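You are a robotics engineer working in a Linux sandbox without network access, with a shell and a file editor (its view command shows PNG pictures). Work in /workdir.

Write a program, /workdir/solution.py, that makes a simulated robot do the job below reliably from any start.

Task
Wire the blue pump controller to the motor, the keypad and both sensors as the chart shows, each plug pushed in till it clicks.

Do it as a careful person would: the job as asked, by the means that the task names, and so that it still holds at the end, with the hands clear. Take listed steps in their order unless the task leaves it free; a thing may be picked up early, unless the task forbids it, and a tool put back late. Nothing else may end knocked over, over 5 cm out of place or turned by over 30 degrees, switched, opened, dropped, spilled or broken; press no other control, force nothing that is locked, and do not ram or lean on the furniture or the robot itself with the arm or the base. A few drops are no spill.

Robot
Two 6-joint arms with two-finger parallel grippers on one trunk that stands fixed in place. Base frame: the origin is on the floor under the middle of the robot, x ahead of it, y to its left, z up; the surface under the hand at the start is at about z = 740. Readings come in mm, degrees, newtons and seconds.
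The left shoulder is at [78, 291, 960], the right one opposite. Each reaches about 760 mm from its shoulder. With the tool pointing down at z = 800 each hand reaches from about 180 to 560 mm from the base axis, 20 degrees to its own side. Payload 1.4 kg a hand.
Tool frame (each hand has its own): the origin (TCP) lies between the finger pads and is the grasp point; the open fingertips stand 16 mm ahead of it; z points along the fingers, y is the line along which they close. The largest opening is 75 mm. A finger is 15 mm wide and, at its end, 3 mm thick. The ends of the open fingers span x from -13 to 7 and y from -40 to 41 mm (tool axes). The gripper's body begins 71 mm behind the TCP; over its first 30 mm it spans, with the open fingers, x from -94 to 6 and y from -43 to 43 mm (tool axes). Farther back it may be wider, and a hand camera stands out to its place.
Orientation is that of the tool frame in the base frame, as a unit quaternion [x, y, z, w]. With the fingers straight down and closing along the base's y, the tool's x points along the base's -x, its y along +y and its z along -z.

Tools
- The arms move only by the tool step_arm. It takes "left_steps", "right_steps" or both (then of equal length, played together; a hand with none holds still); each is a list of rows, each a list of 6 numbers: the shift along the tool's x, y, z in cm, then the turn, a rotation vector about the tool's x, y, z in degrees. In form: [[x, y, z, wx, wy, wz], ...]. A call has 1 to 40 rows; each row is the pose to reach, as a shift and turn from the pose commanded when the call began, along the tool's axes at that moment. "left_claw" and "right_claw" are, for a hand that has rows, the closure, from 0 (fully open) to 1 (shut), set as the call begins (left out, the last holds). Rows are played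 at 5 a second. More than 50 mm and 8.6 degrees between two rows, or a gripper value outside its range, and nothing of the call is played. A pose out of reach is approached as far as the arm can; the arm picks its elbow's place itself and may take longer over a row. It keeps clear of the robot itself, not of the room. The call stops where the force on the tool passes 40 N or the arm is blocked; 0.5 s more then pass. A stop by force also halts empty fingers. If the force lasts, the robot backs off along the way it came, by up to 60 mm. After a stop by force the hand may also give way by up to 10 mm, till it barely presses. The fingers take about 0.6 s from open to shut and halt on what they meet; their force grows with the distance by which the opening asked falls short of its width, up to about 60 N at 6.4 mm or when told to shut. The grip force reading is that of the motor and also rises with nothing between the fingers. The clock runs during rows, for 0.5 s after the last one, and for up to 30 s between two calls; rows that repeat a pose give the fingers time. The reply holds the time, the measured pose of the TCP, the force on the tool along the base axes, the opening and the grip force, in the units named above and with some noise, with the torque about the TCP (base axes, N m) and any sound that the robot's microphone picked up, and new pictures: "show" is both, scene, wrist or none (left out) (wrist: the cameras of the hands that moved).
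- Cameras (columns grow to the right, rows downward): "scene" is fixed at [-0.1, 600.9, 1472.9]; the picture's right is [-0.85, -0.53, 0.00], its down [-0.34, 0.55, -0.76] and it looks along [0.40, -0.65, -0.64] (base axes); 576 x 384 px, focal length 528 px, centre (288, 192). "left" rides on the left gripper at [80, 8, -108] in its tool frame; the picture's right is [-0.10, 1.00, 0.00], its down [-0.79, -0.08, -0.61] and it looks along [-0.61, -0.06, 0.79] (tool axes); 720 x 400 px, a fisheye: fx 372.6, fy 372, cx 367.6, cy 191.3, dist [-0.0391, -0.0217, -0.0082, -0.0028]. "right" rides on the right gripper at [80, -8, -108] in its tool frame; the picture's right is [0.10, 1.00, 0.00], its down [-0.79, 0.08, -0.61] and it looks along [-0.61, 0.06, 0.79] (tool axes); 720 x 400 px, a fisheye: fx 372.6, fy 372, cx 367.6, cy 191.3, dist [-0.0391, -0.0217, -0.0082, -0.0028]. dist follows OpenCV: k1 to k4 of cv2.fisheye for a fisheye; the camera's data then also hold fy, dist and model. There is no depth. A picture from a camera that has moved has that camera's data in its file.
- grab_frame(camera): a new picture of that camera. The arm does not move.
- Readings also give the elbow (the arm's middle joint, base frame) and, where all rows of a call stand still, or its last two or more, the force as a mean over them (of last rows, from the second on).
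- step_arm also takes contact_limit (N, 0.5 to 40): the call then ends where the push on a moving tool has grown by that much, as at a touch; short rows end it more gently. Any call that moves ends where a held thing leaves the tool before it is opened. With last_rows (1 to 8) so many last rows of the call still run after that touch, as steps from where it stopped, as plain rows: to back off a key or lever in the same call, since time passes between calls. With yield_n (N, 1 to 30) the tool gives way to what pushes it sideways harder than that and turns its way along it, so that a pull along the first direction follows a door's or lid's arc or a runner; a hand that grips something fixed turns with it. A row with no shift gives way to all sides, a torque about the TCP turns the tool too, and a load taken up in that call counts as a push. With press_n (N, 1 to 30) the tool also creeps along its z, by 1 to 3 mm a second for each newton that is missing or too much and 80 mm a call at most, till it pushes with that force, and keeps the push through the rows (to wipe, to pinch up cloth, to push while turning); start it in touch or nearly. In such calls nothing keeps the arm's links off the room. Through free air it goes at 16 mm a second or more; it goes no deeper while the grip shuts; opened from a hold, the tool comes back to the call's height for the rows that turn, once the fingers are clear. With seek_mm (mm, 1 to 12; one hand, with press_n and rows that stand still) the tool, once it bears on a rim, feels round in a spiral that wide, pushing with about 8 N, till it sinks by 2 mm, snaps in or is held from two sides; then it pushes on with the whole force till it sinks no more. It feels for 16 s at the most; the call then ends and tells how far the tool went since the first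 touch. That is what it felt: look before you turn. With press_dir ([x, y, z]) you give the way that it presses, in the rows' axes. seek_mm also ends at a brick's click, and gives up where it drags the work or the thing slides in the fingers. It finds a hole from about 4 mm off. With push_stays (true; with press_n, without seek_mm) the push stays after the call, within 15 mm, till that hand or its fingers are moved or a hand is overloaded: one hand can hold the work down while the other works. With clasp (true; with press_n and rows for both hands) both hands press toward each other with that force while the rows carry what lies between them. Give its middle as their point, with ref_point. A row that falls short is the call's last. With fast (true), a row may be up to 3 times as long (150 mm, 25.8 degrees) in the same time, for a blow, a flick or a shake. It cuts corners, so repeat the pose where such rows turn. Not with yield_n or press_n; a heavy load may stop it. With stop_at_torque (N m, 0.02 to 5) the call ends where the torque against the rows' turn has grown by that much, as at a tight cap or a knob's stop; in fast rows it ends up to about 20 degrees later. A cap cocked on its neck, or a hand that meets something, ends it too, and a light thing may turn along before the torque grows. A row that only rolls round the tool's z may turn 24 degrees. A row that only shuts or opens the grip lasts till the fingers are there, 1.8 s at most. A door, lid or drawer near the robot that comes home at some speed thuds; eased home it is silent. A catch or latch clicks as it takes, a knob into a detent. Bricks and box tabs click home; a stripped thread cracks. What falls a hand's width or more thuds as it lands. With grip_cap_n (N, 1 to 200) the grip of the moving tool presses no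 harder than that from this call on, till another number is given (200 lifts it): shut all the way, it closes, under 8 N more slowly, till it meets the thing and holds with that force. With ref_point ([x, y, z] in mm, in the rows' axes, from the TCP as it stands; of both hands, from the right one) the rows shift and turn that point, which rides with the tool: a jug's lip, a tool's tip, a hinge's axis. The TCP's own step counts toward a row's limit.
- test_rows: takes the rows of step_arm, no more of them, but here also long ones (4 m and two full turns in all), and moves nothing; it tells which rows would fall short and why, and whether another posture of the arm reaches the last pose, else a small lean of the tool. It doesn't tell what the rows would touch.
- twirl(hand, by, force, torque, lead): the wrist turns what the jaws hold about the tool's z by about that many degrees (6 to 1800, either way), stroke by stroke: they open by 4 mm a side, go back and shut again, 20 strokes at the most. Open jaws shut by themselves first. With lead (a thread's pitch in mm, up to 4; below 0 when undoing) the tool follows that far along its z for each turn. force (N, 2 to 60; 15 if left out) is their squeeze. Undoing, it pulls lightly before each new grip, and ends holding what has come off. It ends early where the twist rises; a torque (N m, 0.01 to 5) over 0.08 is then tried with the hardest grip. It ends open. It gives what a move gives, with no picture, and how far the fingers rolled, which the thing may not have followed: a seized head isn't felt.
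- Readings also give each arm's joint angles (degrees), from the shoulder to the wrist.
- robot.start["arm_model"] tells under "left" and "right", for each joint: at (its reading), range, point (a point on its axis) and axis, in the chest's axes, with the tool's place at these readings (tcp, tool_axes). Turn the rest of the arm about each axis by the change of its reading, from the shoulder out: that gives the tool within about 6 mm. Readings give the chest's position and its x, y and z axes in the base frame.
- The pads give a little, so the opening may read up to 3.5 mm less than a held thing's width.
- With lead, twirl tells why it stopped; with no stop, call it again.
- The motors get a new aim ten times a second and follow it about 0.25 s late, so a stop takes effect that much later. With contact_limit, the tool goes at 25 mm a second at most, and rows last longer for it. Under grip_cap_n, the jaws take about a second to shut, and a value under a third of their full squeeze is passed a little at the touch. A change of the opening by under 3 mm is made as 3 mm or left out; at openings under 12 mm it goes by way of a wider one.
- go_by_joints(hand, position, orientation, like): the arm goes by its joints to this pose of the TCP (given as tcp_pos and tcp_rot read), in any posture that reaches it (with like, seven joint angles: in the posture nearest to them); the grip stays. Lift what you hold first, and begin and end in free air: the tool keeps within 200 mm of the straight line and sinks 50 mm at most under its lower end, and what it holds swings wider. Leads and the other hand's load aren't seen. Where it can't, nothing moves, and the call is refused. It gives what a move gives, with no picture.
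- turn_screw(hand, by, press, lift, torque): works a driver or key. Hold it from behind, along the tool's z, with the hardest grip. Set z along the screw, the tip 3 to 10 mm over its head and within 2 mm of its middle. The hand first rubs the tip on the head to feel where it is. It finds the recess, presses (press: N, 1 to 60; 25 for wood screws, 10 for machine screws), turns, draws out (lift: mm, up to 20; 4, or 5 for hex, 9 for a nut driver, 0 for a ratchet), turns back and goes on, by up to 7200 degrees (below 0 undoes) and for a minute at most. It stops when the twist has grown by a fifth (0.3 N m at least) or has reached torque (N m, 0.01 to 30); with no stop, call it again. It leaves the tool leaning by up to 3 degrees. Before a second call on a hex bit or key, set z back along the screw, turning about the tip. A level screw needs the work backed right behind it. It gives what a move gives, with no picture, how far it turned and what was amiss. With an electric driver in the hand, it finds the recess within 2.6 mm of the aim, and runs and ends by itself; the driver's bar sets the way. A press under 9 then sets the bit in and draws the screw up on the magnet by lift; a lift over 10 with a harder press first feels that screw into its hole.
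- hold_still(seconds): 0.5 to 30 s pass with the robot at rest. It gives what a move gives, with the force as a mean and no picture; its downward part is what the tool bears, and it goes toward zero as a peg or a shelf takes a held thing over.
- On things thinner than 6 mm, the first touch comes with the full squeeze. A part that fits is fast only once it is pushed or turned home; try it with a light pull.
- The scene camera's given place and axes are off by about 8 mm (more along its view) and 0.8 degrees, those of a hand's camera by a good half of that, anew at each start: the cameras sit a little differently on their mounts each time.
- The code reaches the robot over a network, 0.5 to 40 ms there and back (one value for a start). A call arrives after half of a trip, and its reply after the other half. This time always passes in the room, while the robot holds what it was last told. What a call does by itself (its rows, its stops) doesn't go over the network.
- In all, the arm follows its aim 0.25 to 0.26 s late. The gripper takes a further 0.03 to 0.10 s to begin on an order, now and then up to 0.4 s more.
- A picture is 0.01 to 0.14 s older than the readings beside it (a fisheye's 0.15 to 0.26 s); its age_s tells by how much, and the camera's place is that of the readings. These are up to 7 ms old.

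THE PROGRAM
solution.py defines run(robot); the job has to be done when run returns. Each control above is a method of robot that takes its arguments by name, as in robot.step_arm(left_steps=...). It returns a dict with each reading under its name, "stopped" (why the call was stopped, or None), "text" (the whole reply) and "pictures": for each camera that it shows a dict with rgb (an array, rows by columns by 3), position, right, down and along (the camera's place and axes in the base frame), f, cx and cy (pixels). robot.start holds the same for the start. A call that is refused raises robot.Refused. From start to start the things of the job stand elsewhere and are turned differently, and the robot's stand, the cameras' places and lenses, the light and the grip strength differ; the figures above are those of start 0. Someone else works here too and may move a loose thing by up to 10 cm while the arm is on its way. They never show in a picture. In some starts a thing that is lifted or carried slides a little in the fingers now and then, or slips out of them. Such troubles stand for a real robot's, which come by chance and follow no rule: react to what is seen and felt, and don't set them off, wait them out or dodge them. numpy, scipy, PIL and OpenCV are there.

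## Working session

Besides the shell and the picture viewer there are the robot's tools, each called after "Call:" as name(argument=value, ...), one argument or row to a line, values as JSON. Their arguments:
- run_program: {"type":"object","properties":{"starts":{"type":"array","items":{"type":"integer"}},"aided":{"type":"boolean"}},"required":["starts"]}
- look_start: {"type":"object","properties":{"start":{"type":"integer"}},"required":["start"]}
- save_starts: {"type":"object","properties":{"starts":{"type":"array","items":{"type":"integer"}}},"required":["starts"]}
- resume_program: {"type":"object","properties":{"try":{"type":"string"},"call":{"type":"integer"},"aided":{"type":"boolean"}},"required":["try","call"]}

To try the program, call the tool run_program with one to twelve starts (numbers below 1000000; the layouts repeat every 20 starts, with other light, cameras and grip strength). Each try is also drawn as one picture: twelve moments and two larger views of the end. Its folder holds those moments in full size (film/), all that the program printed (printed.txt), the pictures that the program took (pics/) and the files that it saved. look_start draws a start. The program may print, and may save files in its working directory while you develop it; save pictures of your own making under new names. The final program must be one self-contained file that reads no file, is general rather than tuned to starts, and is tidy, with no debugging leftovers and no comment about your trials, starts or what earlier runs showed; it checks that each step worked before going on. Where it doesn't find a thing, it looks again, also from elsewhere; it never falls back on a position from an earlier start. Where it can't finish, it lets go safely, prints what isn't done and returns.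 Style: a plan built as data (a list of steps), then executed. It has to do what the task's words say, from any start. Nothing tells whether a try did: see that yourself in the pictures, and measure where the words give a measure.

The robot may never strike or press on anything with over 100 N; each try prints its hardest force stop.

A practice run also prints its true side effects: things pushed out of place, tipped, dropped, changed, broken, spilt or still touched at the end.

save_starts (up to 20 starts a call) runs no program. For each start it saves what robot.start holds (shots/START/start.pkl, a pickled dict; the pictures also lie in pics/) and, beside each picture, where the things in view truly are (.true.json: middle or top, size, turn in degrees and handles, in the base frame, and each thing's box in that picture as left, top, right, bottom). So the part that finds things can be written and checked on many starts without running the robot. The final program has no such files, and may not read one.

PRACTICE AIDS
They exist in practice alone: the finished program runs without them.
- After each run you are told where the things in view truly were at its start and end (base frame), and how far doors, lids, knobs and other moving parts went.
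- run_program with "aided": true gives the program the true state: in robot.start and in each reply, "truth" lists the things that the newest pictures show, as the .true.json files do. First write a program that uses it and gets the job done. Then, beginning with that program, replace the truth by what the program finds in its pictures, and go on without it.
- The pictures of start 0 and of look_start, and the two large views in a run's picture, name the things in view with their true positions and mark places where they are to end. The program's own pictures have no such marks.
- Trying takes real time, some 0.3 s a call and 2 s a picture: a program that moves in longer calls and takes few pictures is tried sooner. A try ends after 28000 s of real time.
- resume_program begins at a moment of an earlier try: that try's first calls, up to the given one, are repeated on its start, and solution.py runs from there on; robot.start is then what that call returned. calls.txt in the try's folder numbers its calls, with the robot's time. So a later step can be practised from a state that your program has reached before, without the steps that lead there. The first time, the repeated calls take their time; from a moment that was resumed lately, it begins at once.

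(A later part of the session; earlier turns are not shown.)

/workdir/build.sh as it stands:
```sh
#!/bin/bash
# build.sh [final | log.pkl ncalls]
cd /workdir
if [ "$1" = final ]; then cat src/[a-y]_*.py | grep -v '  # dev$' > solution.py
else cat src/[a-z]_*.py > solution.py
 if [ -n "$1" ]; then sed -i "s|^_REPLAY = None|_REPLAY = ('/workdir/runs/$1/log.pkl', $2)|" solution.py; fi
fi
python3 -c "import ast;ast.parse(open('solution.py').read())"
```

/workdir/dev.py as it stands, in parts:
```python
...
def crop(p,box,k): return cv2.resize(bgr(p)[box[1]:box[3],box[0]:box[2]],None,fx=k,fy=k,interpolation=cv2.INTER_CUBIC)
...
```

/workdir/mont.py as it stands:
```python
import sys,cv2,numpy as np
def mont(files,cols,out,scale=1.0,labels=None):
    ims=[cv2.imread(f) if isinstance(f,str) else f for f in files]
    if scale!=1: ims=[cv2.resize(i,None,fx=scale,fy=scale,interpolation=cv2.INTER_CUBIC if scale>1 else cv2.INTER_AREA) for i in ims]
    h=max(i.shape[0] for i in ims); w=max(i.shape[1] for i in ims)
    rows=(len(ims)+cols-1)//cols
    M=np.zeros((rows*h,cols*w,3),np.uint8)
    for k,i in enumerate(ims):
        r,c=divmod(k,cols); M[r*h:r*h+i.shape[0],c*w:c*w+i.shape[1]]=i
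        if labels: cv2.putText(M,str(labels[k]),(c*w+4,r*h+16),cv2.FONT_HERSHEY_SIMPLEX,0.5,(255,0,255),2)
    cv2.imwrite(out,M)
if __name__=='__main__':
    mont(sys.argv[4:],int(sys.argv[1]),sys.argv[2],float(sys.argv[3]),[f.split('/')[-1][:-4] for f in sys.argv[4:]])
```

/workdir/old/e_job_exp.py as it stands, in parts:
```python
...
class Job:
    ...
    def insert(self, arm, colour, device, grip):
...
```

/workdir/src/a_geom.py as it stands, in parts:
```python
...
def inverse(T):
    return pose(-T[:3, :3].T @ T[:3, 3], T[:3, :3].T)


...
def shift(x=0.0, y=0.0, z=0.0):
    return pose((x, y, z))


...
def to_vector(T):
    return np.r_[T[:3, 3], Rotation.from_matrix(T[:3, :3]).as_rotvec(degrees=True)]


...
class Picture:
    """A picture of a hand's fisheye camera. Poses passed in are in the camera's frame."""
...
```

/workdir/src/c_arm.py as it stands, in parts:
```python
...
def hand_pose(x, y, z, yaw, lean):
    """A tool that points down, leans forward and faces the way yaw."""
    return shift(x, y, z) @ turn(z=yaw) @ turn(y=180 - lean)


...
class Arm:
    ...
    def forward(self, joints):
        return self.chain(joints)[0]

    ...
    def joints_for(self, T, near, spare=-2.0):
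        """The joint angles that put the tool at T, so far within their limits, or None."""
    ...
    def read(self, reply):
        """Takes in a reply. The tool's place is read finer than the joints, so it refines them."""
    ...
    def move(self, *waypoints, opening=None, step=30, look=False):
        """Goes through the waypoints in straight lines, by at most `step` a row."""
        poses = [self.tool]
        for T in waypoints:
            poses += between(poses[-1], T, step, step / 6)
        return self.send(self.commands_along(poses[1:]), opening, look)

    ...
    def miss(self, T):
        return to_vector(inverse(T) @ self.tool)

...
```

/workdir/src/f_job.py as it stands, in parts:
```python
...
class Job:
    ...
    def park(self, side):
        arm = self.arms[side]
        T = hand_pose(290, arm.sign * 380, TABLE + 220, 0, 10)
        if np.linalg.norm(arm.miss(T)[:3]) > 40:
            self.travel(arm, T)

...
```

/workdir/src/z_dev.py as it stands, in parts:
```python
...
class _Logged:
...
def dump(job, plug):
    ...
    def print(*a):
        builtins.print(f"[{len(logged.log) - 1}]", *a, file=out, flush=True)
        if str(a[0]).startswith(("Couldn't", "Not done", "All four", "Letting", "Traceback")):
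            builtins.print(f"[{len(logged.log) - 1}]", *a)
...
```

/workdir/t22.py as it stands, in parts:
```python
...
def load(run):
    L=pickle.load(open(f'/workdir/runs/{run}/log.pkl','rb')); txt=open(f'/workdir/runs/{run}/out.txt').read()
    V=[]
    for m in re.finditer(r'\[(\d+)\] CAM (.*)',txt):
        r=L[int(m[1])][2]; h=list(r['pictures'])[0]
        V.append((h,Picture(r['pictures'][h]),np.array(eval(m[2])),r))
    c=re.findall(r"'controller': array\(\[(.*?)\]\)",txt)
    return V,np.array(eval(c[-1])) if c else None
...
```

View /workdir/tmp/m.png

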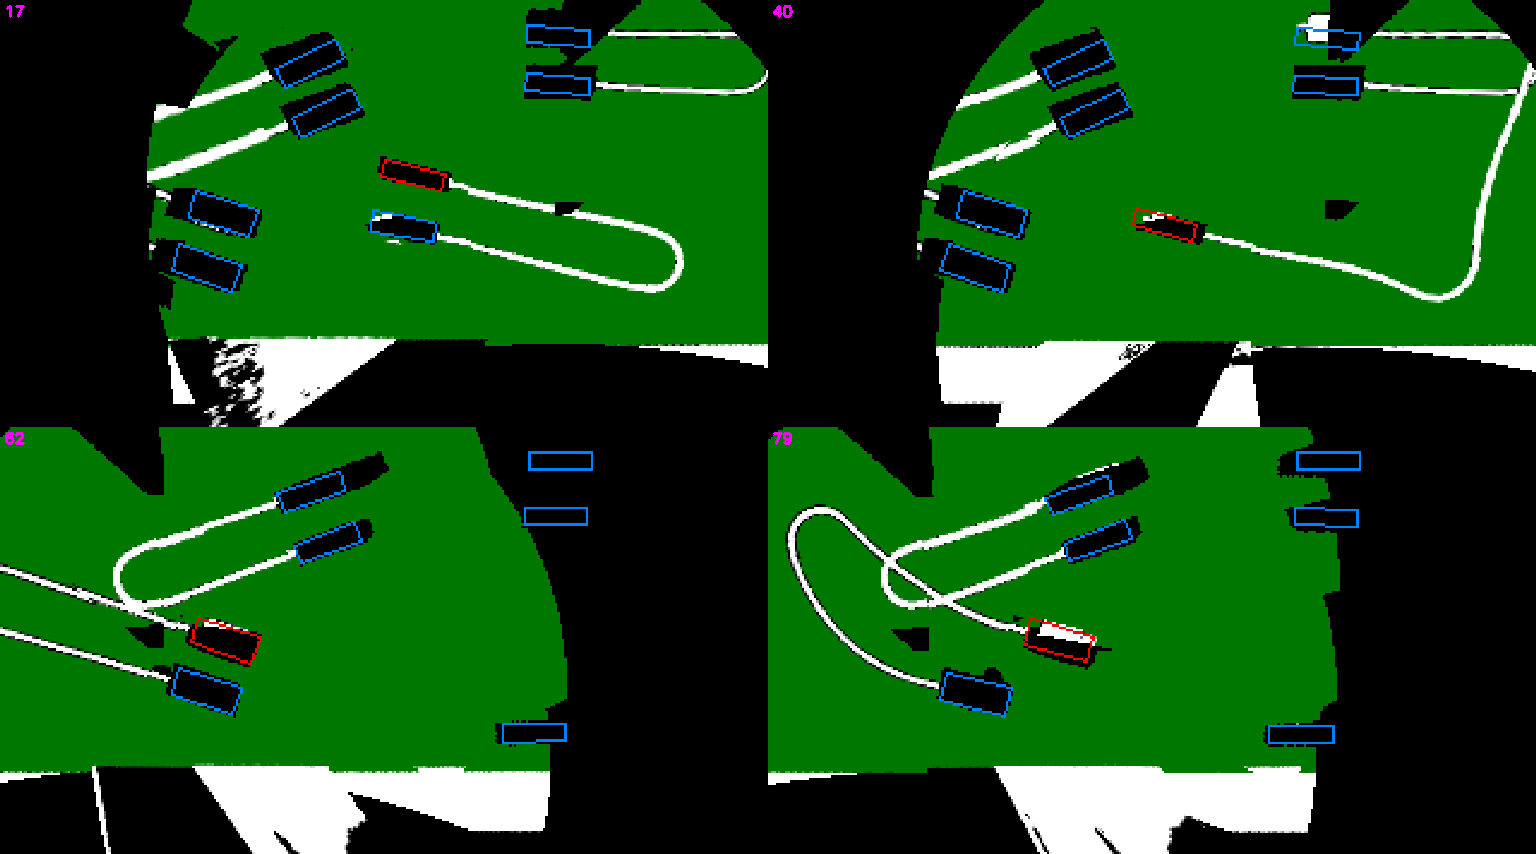

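```bash
cd /workdir && python3 - <<'EOF'
from dev import *
L=pickle.load(open('runs/018_start13/log.pkl','rb'))
ims=[crop(Picture(L[i][2]['pictures']['right']),(260,0,460,200),3) for i in (17,18,40,41,51)]
mont(ims,3,'tmp/m.png',1,[17,18,40,41,51])
EOF
for s in 0 2 8 13; do echo == $s; grep "hover\|^\[[0-9]*\] check" runs/018_start$s/out.txt | cut -c1-110 | awk '{print}' | grep hover | awk '{ if ($3<0.8) print }'; grep "\] check" runs/018_start$s/out.txt | cut -c1-90; done
```

```text
== 0
[130] hover 0.26 0.36 [-8.56 -5.16 -4.37 -1.38  1.36  2.49] [390.29  60.67 742.63] 62
[40] check flow sensor white 0.89 0.83 [-0.24 -0.01  0.21 -0.35  0.2  -0.54]
[78] check motor red 0.84 0.8 [-0.98  0.59  0.4   0.35 -0.69 -0.49]
[106] check pressure sensor blue 0.85 0.81 [-0.29  0.11  0.05  0.84 -0.75 -0.15]
[152] check controller blue 0.85 0.83 [-0.29  0.06  0.14 -0.04 -0.26 -0.08]
[173] check keypad yellow 0.88 0.84 [-0.51  0.1   0.21 -0.06 -0.27 -0.37]
[195] check controller yellow 0.91 0.87 [-0.95  0.24  0.32 -0.01 -0.75  0.14]
[219] check controller red 0.89 0.84 [-1.29  0.53  0.54  0.39 -0.54  0.13]
[245] check controller white 0.9 0.87 [-0.23  0.12 -0.01  0.25  0.32 -0.06]
[246] check flow sensor white 0.9 0.84 [ 0.04  0.08  0.15 -0.07  0.59 -0.55]
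[247] check controller white 0.89 0.85 [-0.48  0.12  0.08  0.13 -0.31 -0.46]
[248] check pressure sensor blue 0.83 0.8 [-0.36  0.03  0.04  0.24 -0.26 -0.63]
[249] check controller blue 0.88 0.85 [-0.53  0.06  0.21  0.05 -0.54  0.02]
[251] check keypad yellow 0.89 0.86 [-0.6   0.06  0.32  0.02 -0.34 -0.23]
[252] check controller yellow 0.92 0.89 [-1.08  0.33  0.39 -0.05 -0.96  0.07]
[253] check motor red 0.83 0.79 [-0.78  0.21  0.26  0.42 -0.19  0.32]
[254] check controller red 0.89 0.83 [-1.3   0.45  0.51 -0.02 -0.87  0.19]
== 2
[41] check flow sensor white 0.89 0.83 [-0.88 -0.18  0.65 -1.14 -0.19 -0.19]
[71] check motor red 0.81 0.81 [-1.46  0.18  0.78  0.58 -0.55  0.57]
[116] check pressure sensor blue 0.82 0.8 [-1.18 -0.15  0.43 -0.81 -0.39 -0.41]
[139] check controller blue 0.89 0.85 [-0.09 -0.07  0.17 -0.67  0.72 -0.36]
[166] check keypad yellow 0.91 0.87 [-0.54  0.21  0.41  0.34 -0.23  0.05]
[192] check controller yellow 0.88 0.86 [-0.73  0.14  0.39  0.13  0.04  0.13]
[217] check controller red 0.87 0.85 [-1.4   0.48  0.5   0.39 -0.5   0.05]
[250] check flow sensor white 0.88 0.84 [-1.07 -0.16  0.8  -1.26 -0.41 -0.25]
[251] check pressure sensor blue 0.83 0.82 [-1.34  0.07  0.5  -0.44 -0.73 -0.54]
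[252] check controller blue 0.9 0.86 [-0.7  -0.05  0.57 -0.88 -0.46 -0.35]
[254] check keypad yellow 0.9 0.86 [-0.61  0.18  0.44  0.29 -0.46  0.26]
[255] check controller yellow 0.92 0.86 [-1.13  0.19  0.67  0.66 -0.29  0.15]
[256] check motor red 0.84 0.81 [-1.45  0.14  0.8   0.57 -0.36  0.55]
[257] check controller red 0.87 0.84 [-1.6   0.44  0.67  0.14 -0.24  0.15]
== 8
[41] check flow sensor white 0.89 0.83 [ 0.1  -0.14  0.21 -0.04 -0.13  0.13]
[84] check motor red 0.8 0.76 [-0.66 -0.    0.22 -0.03 -0.05 -0.04]
[134] check pressure sensor blue 0.86 0.83 [-0.43 -0.22  0.13 -0.04  0.14  0.45]
[166] check controller blue 0.88 0.84 [-0.62 -0.11  0.14  0.1  -0.41  0.11]
[193] check keypad yellow 0.89 0.86 [-0.37  0.07  0.16  0.14  0.01 -0.03]
[215] check controller yellow 0.91 0.88 [-0.85  0.4   0.26  0.03 -0.37 -0.37]
[243] check controller red 0.9 0.85 [-0.61  0.26 -0.06  0.08 -0.37 -0.15]
[275] check controller white 0.89 0.86 [-0.33 -0.13  0.08 -0.12 -0.1  -0.  ]
[276] check flow sensor white 0.89 0.83 [ 0.    0.22  0.28 -0.21  0.29 -0.73]
[277] check controller white 0.9 0.87 [-0.69 -0.11  0.23  0.28  0.08 -0.21]
[278] check pressure sensor blue 0.87 0.83 [-0.7  -0.13  0.37 -0.46 -0.3   0.25]
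[279] check controller blue 0.87 0.85 [-0.72 -0.14  0.13  0.25 -0.5   0.55]
[281] check keypad yellow 0.89 0.86 [-0.33  0.03  0.19  0.25  0.19  0.06]
[282] check controller yellow 0.93 0.86 [-0.37  0.37 -0.09  0.07  0.06 -0.81]
[283] check motor red 0.82 0.79 [-0.46 -0.43  0.18 -0.2   0.21  0.94]
[284] check controller red 0.88 0.84 [-0.98  0.41  0.25  0.21 -0.41  0.06]
== 13
[40] hover 0.77 0.91 [  7.49   3.26 -10.71   5.57  -3.24  -4.03] [ 287.31 -129.88  732.15] 75
[75] hover 0.46 0.47 [ -7.32  -0.78   2.36   7.84  -0.77 -10.53] [295.62 -39.96 750.36] -91
[96] hover 0.0 0.0 [0. 0. 0. 0. 0. 0.] [252.54 -72.29 748.  ] -80
[149] hover 0.79 0.9 [ 0.95 -1.25 -0.66 -4.04  0.36 -0.3 ] [ 448.62 -262.76  746.34] 88
[37] check flow sensor white 0.9 0.88 [-0.54 -0.37  0.38 -0.53 -0.07  0.15]
[180] check pressure sensor blue 0.88 0.84 [-0.18 -0.06  0.35 -0.05 -0.51 -0.22]
[204] check controller blue 0.88 0.86 [-1.09 -0.02  0.44 -0.   -0.92 -0.14]
[230] check keypad yellow 0.92 0.86 [-0.75  0.22  0.4   0.53 -0.32  0.2 ]
[253] check controller yellow 0.91 0.86 [-0.58  0.17  0.3   0.41 -0.31  0.01]
[300] check flow sensor white 0.91 0.82 [-0.49 -0.19  0.44 -0.22 -0.27  0.13]
[301] check controller white 0.19 0.12 [11.31 -3.1   0.07 -0.06 -0.09 -0.42]
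[302] check pressure sensor blue 0.86 0.8 [-0.5  -0.02  0.46  0.02 -0.89 -0.23]
[303] check controller blue 0.89 0.86 [-0.92  0.04  0.31 -0.02 -0.92 -0.37]
[305] check keypad yellow 0.91 0.87 [-0.72  0.08  0.4   0.31 -0.53 -0.08]
[306] check controller yellow 0.91 0.87 [-0.58  0.2   0.4   0.5  -0.03  0.37]
[307] check motor red 0.38 0.42 [ 9.1  -5.72  0.68 -0.99 -0.63 -6.23]
[308] check controller red 0.38 0.42 [ 8.95 -5.78  0.89 -0.91 -0.29 -7.37]
```

View /workdir/tmp/m.png

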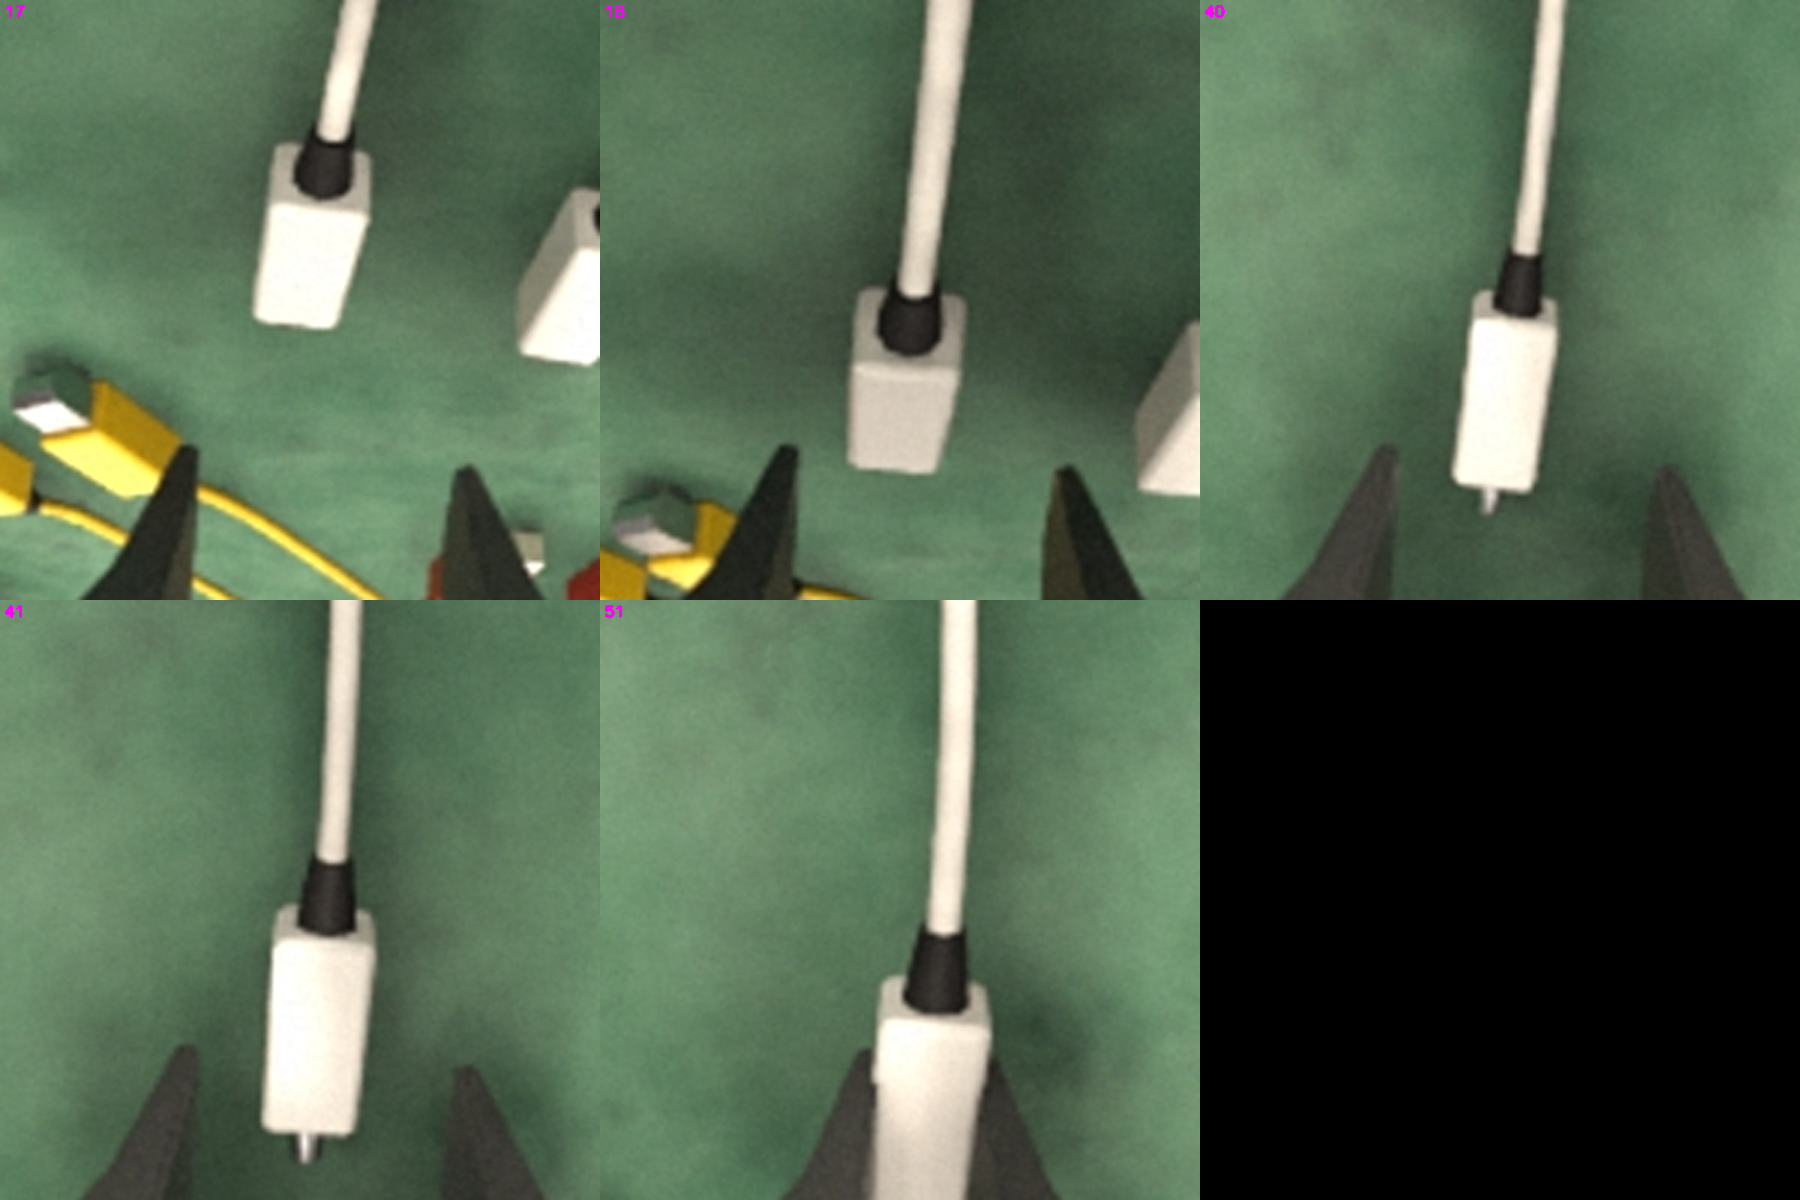

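```bash
cd /workdir && cat > t24.py <<'EOF'
import sys,re,numpy as np
def nums(s): return [float(x) for x in re.findall(r'-?\d+\.?\d*',s)]
for run in sys.argv[1:]:
    print(run); line=''
    for l in open(f'runs/{run}/out.txt'):
        n,l=l.split(' ',1) if ' ' in l else (l,'')
        if l.startswith('STEP plug'):
            if line: print(line)
            w=l.split(); line=f'  {n} {w[3][:3]}>{w[7][:4]} '
        elif l.startswith('feed'):
            v=nums(l); last=f'f({v[1]:.1f},{v[2]:.1f},{v[3]:.1f})'
            if v[0]<0: line+='.'
        elif l.startswith('stroke'):
            v=nums(l.replace('np.float64',''))
            a=nums(l[l.index('['):]); 
            if v[0]==14: line+=last
            line+=f' {v[0]:.0f}:{a[0]:.1f}'+('*' if 'snap' in l else '')
        elif l.startswith("Couldn"): line+=' !'+l.split(':')[1][:40].strip()+'! '
        elif l.startswith("set down"): line+=' S '
    print(line[:400])
EOF
python3 t24.py 018_start0 018_start2 018_start8 018_start13 | cut -c1-230; grep -h "grip" runs/018_start*/out.txt | python3 -c "
import sys,re,numpy as np
np.set_printoptions(precision=2,suppress=True,linewidth=200)
A=np.array([[float(x) for x in re.findall(r'-?\d+\.?\d*(?:e[-+]\d+)?',l)] for l in sys.stdin])
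print(A.shape); print(np.percentile(A[:,1:15],[0,5,50,95,100],axis=0)); print((A[:,8]-A[:,1]).max())
"; grep -h "lined" runs/018_start*/out.txt | python3 -c "
import sys,re,numpy as np
np.set_printoptions(precision=2,suppress=True,linewidth=200)
A=np.array([[float(x) for x in re.findall(r'-?\d+\.?\d*(?:e[-+]\d+)?',l)] for l in sys.stdin])
print(np.percentile(A[:,1:],[0,5,50,95,100],axis=0))"
```

```text
018_start0
  [14] whi>flow .f(1.7,-0.0,0.0) 14:5.3 18:6.8 22:11.1* S 
  [54] red>moto .f(2.2,-0.5,-0.9) 14:4.5 18:8.0 22:12.6*
  [80] blu>pres .f(2.6,-0.9,-1.1) 14:6.7 18:6.6 22:11.1*
  [106] blu>cont  S  !the blue plug isn't where it was seen! .f(2.5,0.5,-0.4) 14:5.7 18:7.4 22:10.8*
  [152] yel>keyp .f(0.6,0.6,-0.0) 14:7.2 18:13.5*
  [173] yel>cont .f(1.8,0.2,-0.1) 14:6.9 18:8.3 22:12.0*
  [195] red>cont .f(2.1,0.8,-0.1) 14:6.5 18:6.8 22:11.3*
  [219] whi>cont .f(2.5,-0.1,-0.3) 14:6.2 18:7.5 22:10.7*
018_start2
  [14] whi>flow .f(1.5,-0.6,-0.4) 14:5.0 18:6.3 22:10.4*
  [43] red>moto ..f(2.9,0.1,0.3) 14:6.2 18:7.8 22:12.3* S 
  [86] blu>pres .f(1.6,-0.5,-0.2) 14:4.8 18:5.8 22:10.2*
  [116] blu>cont .f(1.6,-0.1,0.5) 14:5.2 18:6.0 22:9.9*
  [139] yel>keyp .f(2.2,0.8,-0.9) 14:4.9 18:8.2 22:14.0*
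  [166] yel>cont ..f(2.7,0.0,0.3) 14:7.5 18:7.4 22:12.7*
  [192] red>cont .f(1.2,0.1,-0.8) 14:6.0 18:7.1 22:11.1*
  [217] whi>cont .f(1.7,-0.4,-0.3) 14:5.3 18:6.5 22:9.1* !the right arm doesn't reach [499.  54.!  !no loose white plug was found!  !no loose white plug was found!  !no loose white plug was found!  !no loose white plug was found! 
018_start8
  [14] whi>flow .f(2.4,0.1,-1.9) 14:6.5 18:7.5 22:12.0* S 
  [59] red>moto ..f(2.4,0.3,-1.2) 14:4.1 18:9.3 22:13.7* S 
  [104] blu>pres ...f(2.2,0.3,-0.4) 14:3.4 18:6.8 22:11.8*
  [134] blu>cont ...f(2.2,-1.1,-1.2) 14:3.7 18:6.6 22:10.4*
  [166] yel>keyp ..f(3.1,0.1,-0.3) 14:7.7 18:8.5 22:13.1*
  [193] yel>cont .f(2.1,0.9,-0.7) 14:6.6 18:11.5*
  [215] red>cont .f(2.8,0.1,-0.1) 14:5.9 18:11.0*
  [243] whi>cont .f(2.0,0.8,-1.8) 14:3.3 18:6.5 22:7.3 28:11.1*
018_start13
  [14] whi>flow .f(2.2,0.0,-1.3) 14:5.5 18:8.4 22:12.5* S 
  [57] red>moto  S  !the red plug isn't where it was seen!  S  !the red plug isn't where it was seen!  !no loose red plug was found!  !no loose red plug was found!  !no loose red plug was found!  !no loose red plug was found!  !no
  [144] blu>pres  S ...f(2.8,0.3,1.2) 14:5.1 18:8.1 22:12.0*
  [180] blu>cont .f(1.7,0.0,0.0) 14:4.2 18:5.8 22:10.1*
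  [204] yel>keyp ..f(2.7,-0.1,-0.1) 14:5.7 18:8.7 22:12.5*
  [230] yel>cont .f(2.1,0.1,0.0) 14:6.7 18:7.9 22:11.3*
  [253] red>cont  !no loose red plug was found!  !no loose red plug was found!  !no loose red plug was found!  !no loose red plug was found!  !no loose red plug was found! 
  [283] whi>cont  !the right arm stopped short!  !the right arm stopped short!  !the right arm stopped short!  !the right arm stopped short!  !the right arm stopped short! 
(125, 19)
[[ 0.55 -3.5  -0.52 -1.85 -0.19 -1.51 -0.31  0.53 -4.65 -0.48 -1.95 -0.21 -4.08 -0.35]
 [ 0.61 -0.79 -0.25 -0.05 -0.13 -0.89 -0.27  0.61 -2.4  -0.29 -0.44 -0.1  -2.07 -0.26]
 [ 0.76  0.42  0.01  0.71  0.   -0.14 -0.04  0.77  0.42 -0.01  0.63  0.   -0.13 -0.01]
 [ 0.91  1.19  0.25  1.38  0.09  0.61  0.23  0.91  2.06  0.28  2.04  0.11  1.28  0.23]
 [ 0.96  2.51  0.38  2.21  0.2   1.96  0.35  0.96  2.76  0.41  2.81  0.19  3.27  0.35]]
0.09999999999999998
[[-3.91 -2.31 -3.12 -0.85 -0.62 -0.6  -1.66 -1.67 -0.67]
 [-1.73 -1.53 -0.91 -0.35 -0.29 -0.26 -1.46 -1.17 -0.54]
 [ 0.77  0.12  0.37 -0.01  0.14 -0.01 -0.97  0.02  0.02]
 [ 3.15  2.2   1.25  0.31  0.51  0.36  0.59  1.36  0.47]
 [ 5.33  3.44  2.29  0.42  0.75  0.45  1.31  1.81  0.69]]
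```

```bash
cd /workdir && cat > src/y_exp.py <<'EOF'


def run(robot):
    job = Job(robot)
    import pickle
    arm = job.arms["right"]
    job.park("left")
    arm.move(hand_pose(300, -200, 880, 60, 10))
    out = []
    for yaw, lean in ((90, 35), (120, 35), (60, 35), (30, 35), (90, 0), (0, 0), (0, 35)):
        for y in (-100, -200, -300, -400):
            for z in (758, 820, 850):
                xs = [x for x in range(300, 170, -10) if arm.joints_for(hand_pose(x, y, z, yaw, lean), arm.model_joints) is not None]
                poses = [hand_pose(x, y, z, yaw, lean) for x in xs]
                if not poses:
                    continue
                origin = inverse(arm.forward(arm.command))
                r = robot.test_rows(right_steps=[(to_vector(origin @ T) / (10, 10, 10, 1, 1, 1)).tolist() for T in poses])
                out.append((yaw, lean, y, z, xs, [arm.joints_for(T, arm.model_joints) for T in poses], r))
    pickle.dump(out, open("rows.pkl", "wb"))
    for T in (hand_pose(290, -380, 960, 0, 10), hand_pose(300, -250, 900, 20, 10), hand_pose(300, -250, 905, 20, 10)):
        joints = arm.joints_for(T, arm.model_joints)
        r = robot.go_by_joints(hand="right", position=T[:3, 3].tolist(), orientation=Rotation.from_matrix(T[:3, :3]).as_quat().tolist(),
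                               like=np.insert(joints, 2, 0).tolist())
        print(r["text"])
        arm.read(r)
        arm.command = joints
        print("lag", arm.command - arm.joints)
        for U in (shift(30, 30, 30) @ T, T, shift(-30, -30, -30) @ T, T):
            arm.move(U)
            print("lag", arm.command - arm.joints, arm.miss(U))
    try:
        arm.move(hand_pose(210, -254, 830, 90, 35))
    except Trouble as t:
        print(t, arm.reply["text"])
    for U in (hand_pose(280, -254, 830, 90, 35), hand_pose(260, -224, 800, 90, 35), hand_pose(280, -254, 830, 90, 35)):
        arm.move(U)
        print("lag", arm.command - arm.joints, arm.miss(U))
EOF
./build.sh; rm src/y_exp.py
```

```text
(no output)
```

Call:
run_program(
  starts=[13],
  aided=true,
)

```text
start 13: the program ran to its end; ended at 49 s after 96 calls; force stops 0; side effects: none; picture: runs/019_start13/film.png
truly, at the start (base frame, mm): red lead middle [327.0, 144.0, 742.0]; red plug middle [266.0, 26.0, 748.0], turned 162.0 degrees; red plug middle [308.0, 12.0, 748.0], turned 162.0 degrees; yellow lead middle [376.0, 32.0, 743.0]; yellow plug middle [391.0, -76.0, 747.0], turned -161.0 degrees; yellow plug middle [432.0, -61.0, 747.0], turned -161.0 degrees; blue lead middle [432.0, -370.0, 743.0]; blue plug middle [413.0, -265.0, 747.0], turned -1.0 degrees; blue plug middle [457.0, -266.0, 747.0], turned -1.0 degrees; white lead middle [287.0, -271.0, 742.0]; white plug middle [296.0, -139.0, 747.0], turned -13.0 degrees; white plug middle [339.0, -150.0, 747.0], turned -13.0 degrees
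truly, at the end (base frame, mm): red lead middle [327.0, 144.0, 742.0]; red plug middle [266.0, 26.0, 748.0], turned 162.0 degrees; red plug middle [308.0, 12.0, 748.0], turned 162.0 degrees; yellow lead middle [376.0, 32.0, 743.0]; yellow plug middle [391.0, -76.0, 747.0], turned -161.0 degrees; yellow plug middle [432.0, -61.0, 747.0], turned -161.0 degrees; blue lead middle [432.0, -370.0, 743.0]; blue plug middle [413.0, -265.0, 747.0], turned -1.0 degrees; blue plug middle [457.0, -266.0, 747.0], turned -1.0 degrees; white lead middle [287.0, -271.0, 742.0]; white plug middle [296.0, -139.0, 747.0], turned -13.0 degrees; white plug middle [339.0, -150.0, 747.0], turned -13.0 degrees
```

```bash
cd /workdir && cat runs/019_start13/out.txt | grep -v "^left\|chest\|moment\|force\|opening" | cut -c1-260; python3 - <<'EOF'
import pickle,re,numpy as np
np.set_printoptions(precision=0,suppress=True,linewidth=200)
O=pickle.load(open('/workdir/runs/019_start13/rows.pkl','rb'))
print([r for *_,r in O if 'body' in r['text']][0])
for yaw,lean,y,z,xs,J,r in O:
    t=r['text']
    rows=sorted(set(int(x) for x in re.findall(r'[Rr]ows? (\d+)',t)))
    if rows: print(yaw,lean,y,z,xs[0],xs[-1],'first bad x',xs[rows[0]-1],J[rows[0]-1],re.findall(r'row \d+: ([^;]*);',t)[:1])
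    else: print(yaw,lean,y,z,xs[0],xs[-1],'ok',J[-1])
EOF
```

```text
[78] t: 24.8
right_tcp_pos: [289.4, -379.2, 955.7]
right_tcp_rot: [-0.005, 0.996, 0.004, 0.084]
right_joint angles: [-18.2, -5.4, 0.0, 114.4, 62.1, 86.5, -18.4]
right_elbow: [54.9, -298.0, 1222.8]
[78] lag [ 0.07 -0.35 -0.68  0.5   0.41  0.54]
[79] lag [ 0.21  0.4  -0.06 -0.14  0.22  0.47] [-0.05 -0.65 -1.4   0.14  0.37  0.11]
[80] lag [ 0.08 -0.69  0.94 -0.98 -0.36 -0.03] [ 0.81 -0.96 -1.98 -0.01  0.18  0.02]
[81] lag [-0.24 -0.45  0.58 -0.53 -0.42 -0.17] [-0.19 -0.13  0.56  0.21 -0.3  -0.2 ]
[82] lag [ 0.41  0.35 -0.31 -0.07  0.45  0.71] [ 1.07 -0.72  0.21 -0.23  0.52 -0.18]
[83] t: 30.6
right_tcp_pos: [301.3, -249.5, 903.0]
right_tcp_rot: [-0.174, 0.98, 0.019, 0.091]
right_joint angles: [12.0, -3.3, 0.0, 124.6, 48.1, 88.2, -7.9]
right_elbow: [65.1, -298.9, 1223.8]
[83] lag [ 0.22  0.54  0.22 -0.11  0.46  0.24]
[84] lag [ 0.53  0.66 -0.99  0.79  0.68  0.7 ] [ 0.94 -1.19  2.05 -0.17  0.07 -0.12]
[85] lag [-0.26 -0.68  0.49 -0.37 -0.42 -0.12] [ 0.24  0.07  0.03  0.05  0.02 -0.22]
[86] lag [-0.51 -0.8   0.79 -0.48 -0.48 -0.3 ] [-1.17  0.56 -0.49  0.02 -0.04 -0.22]
[87] lag [ 0.34  0.27 -0.5   0.48  0.61  0.61] [ 0.05 -0.24  1.6  -0.26  0.26 -0.18]
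[88] t: 36.0
right_tcp_pos: [298.2, -250.9, 901.8]
right_tcp_rot: [-0.173, 0.981, 0.016, 0.08]
right_joint angles: [12.0, -2.7, 0.0, 124.4, 49.1, 88.5, -7.8]
right_elbow: [66.9, -298.0, 1224.0]
[88] lag [ 0.21 -0.4  -0.39  0.13  0.16  0.14]
[89] lag [ 0.13  0.36 -0.33  0.14  0.28  0.2 ] [ 0.17  0.23  0.67  0.05  0.39 -0.01]
[90] lag [-0.28 -0.52  0.67 -0.54 -0.21 -0.22] [-0.53  0.78 -1.24 -0.14 -0.19 -0.14]
[91] lag [-0.18 -0.29  0.3  -0.47 -0.38 -0.21] [ 1.39 -0.14 -0.18  0.06 -0.12  0.04]
[92] lag [ 0.42  0.61 -0.65  0.32  0.53  0.51] [ 1.13 -0.59  0.67 -0.16  0.25  0.  ]
[93] the right arm stopped short: out of reach t: 45.1
right_tcp_pos: [220.1, -253.4, 839.6]
right_tcp_rot: [-0.614, 0.743, 0.176, 0.2]
right_joint angles: [-0.3, -19.7, 0.0, 154.5, 40.0, 59.5, -78.1]
right_elbow: [-9.0, -300.0, 1208.9]
right hand out of reach, approached as far as the arm can: row 19 (row 19: the arm would meet the robot's body; short by 5.0 mm and 3.0 degrees)
right joints allow a turn about the tool's z of: [70.0, 0.0]
[94] lag [-0.11 -0.04 -0.75  0.31 -0.15  0.1 ] [ 1.3   2.99  2.77 -0.78 -0.27  0.28]
[95] lag [ 0.29  0.36 -0.56 -0.01  0.98  0.48] [ 0.87  6.55  2.63 -0.59 -0.56  0.3 ]
[96] lag [ 0.39 -0.08 -0.98  0.13  0.77  0.8 ] [ 4.36  4.5   2.09 -0.88  0.1   0.24]
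{'stopped': None, 'text': "right hand would fall short: row 9, 10, 11, 12, 13 (row 9: the arm would meet the robot's body; short by 7.0 mm and 0.0 degrees; no clear posture reaches the last pose from here)", 'right hand would fall short': "row 9, 10, 11, 12, 13 (row 9: the arm would meet the robot's body; short by 7.0 mm and 0.0 degrees; no clear posture reaches the last pose from here)", 'truth': [{'name': 'red lead', 'centre': [327.0, 144.0, 742.0], 'corners': [[371.0, 224.0, 742.0], [338.0, 234.0, 742.0], [273.0, 50.0, 748.0], [315.0, 36.0, 748.0]], 'top_z': 748.0}, {'name': 'red plug', 'centre': [266.0, 26.0, 748.0], 'size': [22.0, 16.0, 54.0], 'yaw': 162.0, 'tilt': 90, 'foot_top_z': [740.0, 756.0]}, {'name': 'red plug', 'centre': [308.0, 12.0, 748.0], 'size': [22.0, 16.0, 54.0], 'yaw': 162.0, 'tilt': 90, 'foot_top_z': [740.0, 756.0]}, {'name': 'yellow lead', 'centre': [376.0, 32.0, 743.0], 'corners': [[424.0, -37.0, 747.0], [370.0, 99.0, 742.0], [338.0, 87.0, 742.0], [382.0, -52.0, 747.0]], 'top_z': 747.0}, {'name': 'yellow plug', 'centre': [391.0, -76.0, 747.0], 'size': [16.0, 14.0, 55.0], 'yaw': -161.0, 'tilt': 90, 'foot_top_z': [740.0, 754.0]}, {'name': 'yellow plug', 'centre': [432.0, -61.0, 747.0], 'size': [16.0, 14.0, 55.0], 'yaw': -161.0, 'tilt': 90, 'foot_top_z': [740.0, 754.0]}, {'name': 'blue lead', 'centre': [432.0, -370.0, 743.0], 'corners': [[448.0, -436.0, 742.0], [456.0, -290.0, 747.0], [412.0, -289.0, 747.0], [414.0, -435.0, 742.0]], 'top_z': 747.0}, {'name': 'blue plug', 'centre': [413.0, -265.0, 747.0], 'size': [14.0, 14.0, 52.0], 'yaw': -1.0, 'tilt': 90, 'foot_top_z': [740.0, 754.0]}, {'name': 'blue plug', 'centre': [457.0, -266.0, 747.0], 'size': [14.0, 14.0, 52.0], 'yaw': -1.0, 'tilt': 90, 'foot_top_z': [740.0, 754.0]}, {'name': 'white lead', 'centre':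 [287.0, -271.0, 742.0], 'corners': [[333.0, -173.0, 747.0], [290.0, -163.0, 747.0], [250.0, -354.0, 742.0], [283.0, -362.0, 742.0]], 'top_z': 747.0}, {'name': 'white plug', 'centre': [296.0, -139.0, 747.0], 'size': [14.0, 14.0, 52.0], 'yaw': -13.0, 'tilt': 90, 'foot_top_z': [740.0, 754.0]}, {'name': 'white plug', 'centre': [339.0, -150.0, 747.0], 'size': [14.0, 14.0, 52.0], 'yaw': -13.0, 'tilt': 90, 'foot_top_z': [740.0, 754.0]}], 'pictures': {}}
90 35 -100 758 300 180 first bad x 220 [ 41.  13. 157. -15.  64. -43.] ["the arm would meet the robot's body"]
90 35 -100 820 300 180 first bad x 220 [ 41.  -4. 152.   8.  64. -43.] ["the arm would meet the robot's body"]
90 35 -100 850 300 180 first bad x 200 [ 45. -14. 151.  17.  66. -39.] ["the arm would meet the robot's body"]
90 35 -200 758 300 180 first bad x 220 [ 14.   6. 163.   1.  56. -73.] ["the arm would meet the robot's body"]
90 35 -200 820 300 180 first bad x 220 [ 14. -13. 157.  26.  56. -73.] ["the arm would meet the robot's body"]
90 35 -200 850 300 180 first bad x 200 [ 16. -25. 156.  38.  57. -70.] ["the arm would meet the robot's body"]
90 35 -300 758 300 190 first bad x 220 [ -20.   12.  155.   26.   57. -114.] ["the arm would meet the robot's body"]
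90 35 -300 820 300 190 first bad x 220 [ -20.   -4.  150.   48.   57. -114.] ["the arm would meet the robot's body"]
90 35 -300 850 300 190 first bad x 200 [ -23.  -14.  149.   60.   58. -117.] ["the arm would meet the robot's body"]
120 35 -100 758 300 180 first bad x 230 [ 37.  20. 142.  13.  55. -82.] ["the arm would meet the robot's body"]
120 35 -100 820 300 180 first bad x 210 [ 40.   4. 142.  28.  56. -78.] ["the arm would meet the robot's body"]
120 35 -100 850 300 180 first bad x 200 [ 41.  -3. 140.  35.  56. -76.] ["the arm would meet the robot's body"]
120 35 -200 758 300 180 first bad x 230 [  14.   17.  148.   26.   57. -110.] ["the arm would meet the robot's body"]
120 35 -200 820 300 180 first bad x 210 [  15.   -2.  148.   44.   56. -108.] ["the arm would meet the robot's body"]
120 35 -200 850 300 180 first bad x 200 [  16.   -9.  146.   53.   56. -107.] ["the arm would meet the robot's body"]
60 35 -100 758 300 180 first bad x 230 [ 47.  12. 161. -28.  82. -11.] ["the arm would meet the robot's body"]
60 35 -100 820 300 180 first bad x 230 [ 47.  -8. 157.  -3.  82. -11.] ["the arm would meet the robot's body"]
60 35 -100 850 300 180 first bad x 200 [ 53. -20. 156.   9.  86.  -5.] ["the arm would meet the robot's body"]
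60 35 -200 758 300 210 first bad x 230 [ 19.   3. 172. -23.  68. -35.] ["the arm would meet the robot's body"]
60 35 -200 820 300 180 first bad x 230 [ 19. -23. 165.  10.  68. -35.] ["the arm would meet the robot's body"]
60 35 -200 850 300 180 first bad x 200 [ 24. -41. 164.  28.  70. -31.] ["the arm would meet the robot's body"]
60 35 -300 758 300 180 first bad x 230 [-20.   4. 166.   3.  56. -78.] ["the arm would meet the robot's body"]
60 35 -300 820 300 180 first bad x 230 [-20. -17. 159.  31.  56. -78.] ["the arm would meet the robot's body"]
60 35 -300 850 300 180 first bad x 200 [-25. -30. 158.  49.  55. -84.] ["the arm would meet the robot's body"]
60 35 -400 758 300 200 first bad x 230 [ -47.   17.  147.   27.   57. -111.] ["the arm would meet the robot's body"]
60 35 -400 820 300 200 first bad x 230 [ -47.    3.  143.   46.   57. -111.] ["the arm would meet the robot's body"]
60 35 -400 850 300 200 first bad x 200 [ -54.   -5.  142.   58.   58. -118.] ["the arm would meet the robot's body"]
30 35 -100 758 300 180 first bad x 290 [ 44.  18. 152. -24.  98.  11.] ["the arm would meet the robot's body"]
30 35 -100 820 300 180 first bad x 280 [ 45.   1. 149.  -4.  99.  13.] ["the arm would meet the robot's body"]
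30 35 -100 850 300 180 first bad x 190 [ 65. -18. 154.  14. 109.  30.] ["the arm would meet the robot's body"]
30 35 -200 758 300 230 first bad x 290 [ 21.  11. 164. -30.  85.  -7.] ["the arm would meet the robot's body"]
30 35 -200 820 300 180 first bad x 280 [ 23. -14. 161.  -2.  86.  -6.] ["the arm would meet the robot's body"]
30 35 -200 850 300 180 first bad x 230 [ 31. -36. 164.  18.  90.   1.] ["the arm would meet the robot's body"]
30 35 -300 758 300 240 first bad x 290 [ -9.   8. 165. -22.  69. -34.] ["the arm would meet the robot's body"]
30 35 -300 820 300 180 first bad x 280 [-10. -16. 161.   7.  68. -34.] ["the arm would meet the robot's body"]
30 35 -300 850 300 180 first bad x 200 [-19. -51. 166.  41.  65. -43.] ["the arm would meet the robot's body"]
30 35 -400 758 300 180 first bad x 220 [-50.   7. 161.   4.  56. -78.] ["the arm would meet the robot's body"]
30 35 -400 820 300 180 first bad x 220 [-50. -11. 156.  29.  56. -78.] ["the arm would meet the robot's body"]
30 35 -400 850 300 180 first bad x 190 [-59. -20. 153.  46.  55. -89.] ["the arm would meet the robot's body"]
90 0 -100 758 300 180 first bad x 220 [ 57.  26. 130.  24.  90. -33.] ["the arm would meet the robot's body"]
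90 0 -100 820 300 180 first bad x 210 [ 58.  15. 127.  38.  90. -32.] ["the arm would meet the robot's body"]
90 0 -100 850 300 180 first bad x 200 [ 60.  10. 125.  45.  90. -30.] ["the arm would meet the robot's body"]
90 0 -200 758 300 180 first bad x 220 [ 42.  15. 148.  17.  90. -48.] ["the arm would meet the robot's body"]
90 0 -200 820 300 180 first bad x 210 [ 44.  -1. 145.  36.  90. -46.] ["the arm would meet the robot's body"]
90 0 -200 850 300 180 first bad x 200 [ 46.  -7. 143.  45.  90. -44.] ["the arm would meet the robot's body"]
90 0 -300 758 300 180 first bad x 220 [ 15.   7. 160.  14.  90. -75.] ["the arm would meet the robot's body"]
90 0 -300 820 300 180 first bad x 210 [ 16. -13. 156.  38.  90. -74.] ["the arm would meet the robot's body"]
90 0 -300 850 300 180 first bad x 200 [ 17. -22. 153.  49.  90. -73.] ["the arm would meet the robot's body"]
90 0 -400 758 300 180 first bad x 220 [ -19.    7.  159.   14.   90. -109.] ["the arm would meet the robot's body"]
90 0 -400 820 300 180 first bad x 210 [ -20.  -12.  155.   38.   90. -110.] ["the arm would meet the robot's body"]
90 0 -400 850 300 180 first bad x 200 [ -22.  -21.  152.   49.   90. -112.] ["the arm would meet the robot's body"]
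0 0 -100 758 300 180 ok [ 51.  21. 138.  21.  90.  51.]
0 0 -100 820 300 180 ok [ 51.  10. 134.  37.  90.  51.]
0 0 -100 850 300 180 ok [ 51.   5. 130.  45.  90.  51.]
0 0 -200 758 300 180 first bad x 180 [ 31.  11. 154.  15.  90.  31.] ["the arm would meet the robot's body"]
0 0 -200 820 300 180 ok [ 31.  -4. 148.  36.  90.  31.]
0 0 -200 850 300 180 ok [ 31. -10. 144.  45.  90.  31.]
0 0 -300 758 300 180 first bad x 200 [  0.  10. 156.  15.  90.   0.] ["the arm would meet the robot's body"]
0 0 -300 820 300 180 first bad x 220 [  0.  -2. 146.  36.  90.   0.] ["the arm would meet the robot's body"]
0 0 -300 850 300 180 first bad x 220 [  0.  -7. 142.  45.  90.   0.] ["the arm would meet the robot's body"]
0 0 -400 758 300 180 ok [-31.  11. 154.  15.  90. -31.]
0 0 -400 820 300 180 ok [-31.  -4. 148.  36.  90. -31.]
0 0 -400 850 300 180 ok [-31. -10. 144.  45.  90. -31.]
0 35 -100 758 300 180 first bad x 300 [ 48.  21. 143. -10. 115.  42.] ["the arm would meet the robot's body"]
0 35 -100 820 300 180 first bad x 290 [ 50.   6. 141.   8. 116.  44.] ["the arm would meet the robot's body"]
0 35 -100 850 300 180 ok [ 73.  -8. 145.  32. 123.  70.]
0 35 -200 758 300 180 first bad x 300 [ 29.  12. 160. -24. 106.  24.] ["the arm would meet the robot's body"]
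0 35 -200 820 300 180 first bad x 290 [ 30.  -9. 157.   1. 107.  26.] ["the arm would meet the robot's body"]
0 35 -200 850 300 180 first bad x 220 [ 45. -32. 161.  25. 114.  39.] ["the arm would meet the robot's body"]
0 35 -300 758 300 260 first bad x 300 [  0.   9. 167. -31.  90.   0.] ["the arm would meet the robot's body"]
0 35 -300 820 300 180 first bad x 300 [  0. -14. 161.  -2.  90.   0.] ["the arm would meet the robot's body"]
0 35 -300 850 300 180 first bad x 250 [  0. -39. 164.  20.  90.   0.] ["the arm would meet the robot's body"]
0 35 -400 758 300 180 first bad x 300 [-29.  12. 160. -24.  74. -24.] ["the arm would meet the robot's body"]
0 35 -400 820 300 180 first bad x 300 [-29.  -7. 155.   0.  74. -24.] ["the arm would meet the robot's body"]
0 35 -400 850 300 180 ok [-59. -39. 162.  37.  61. -53.]
```

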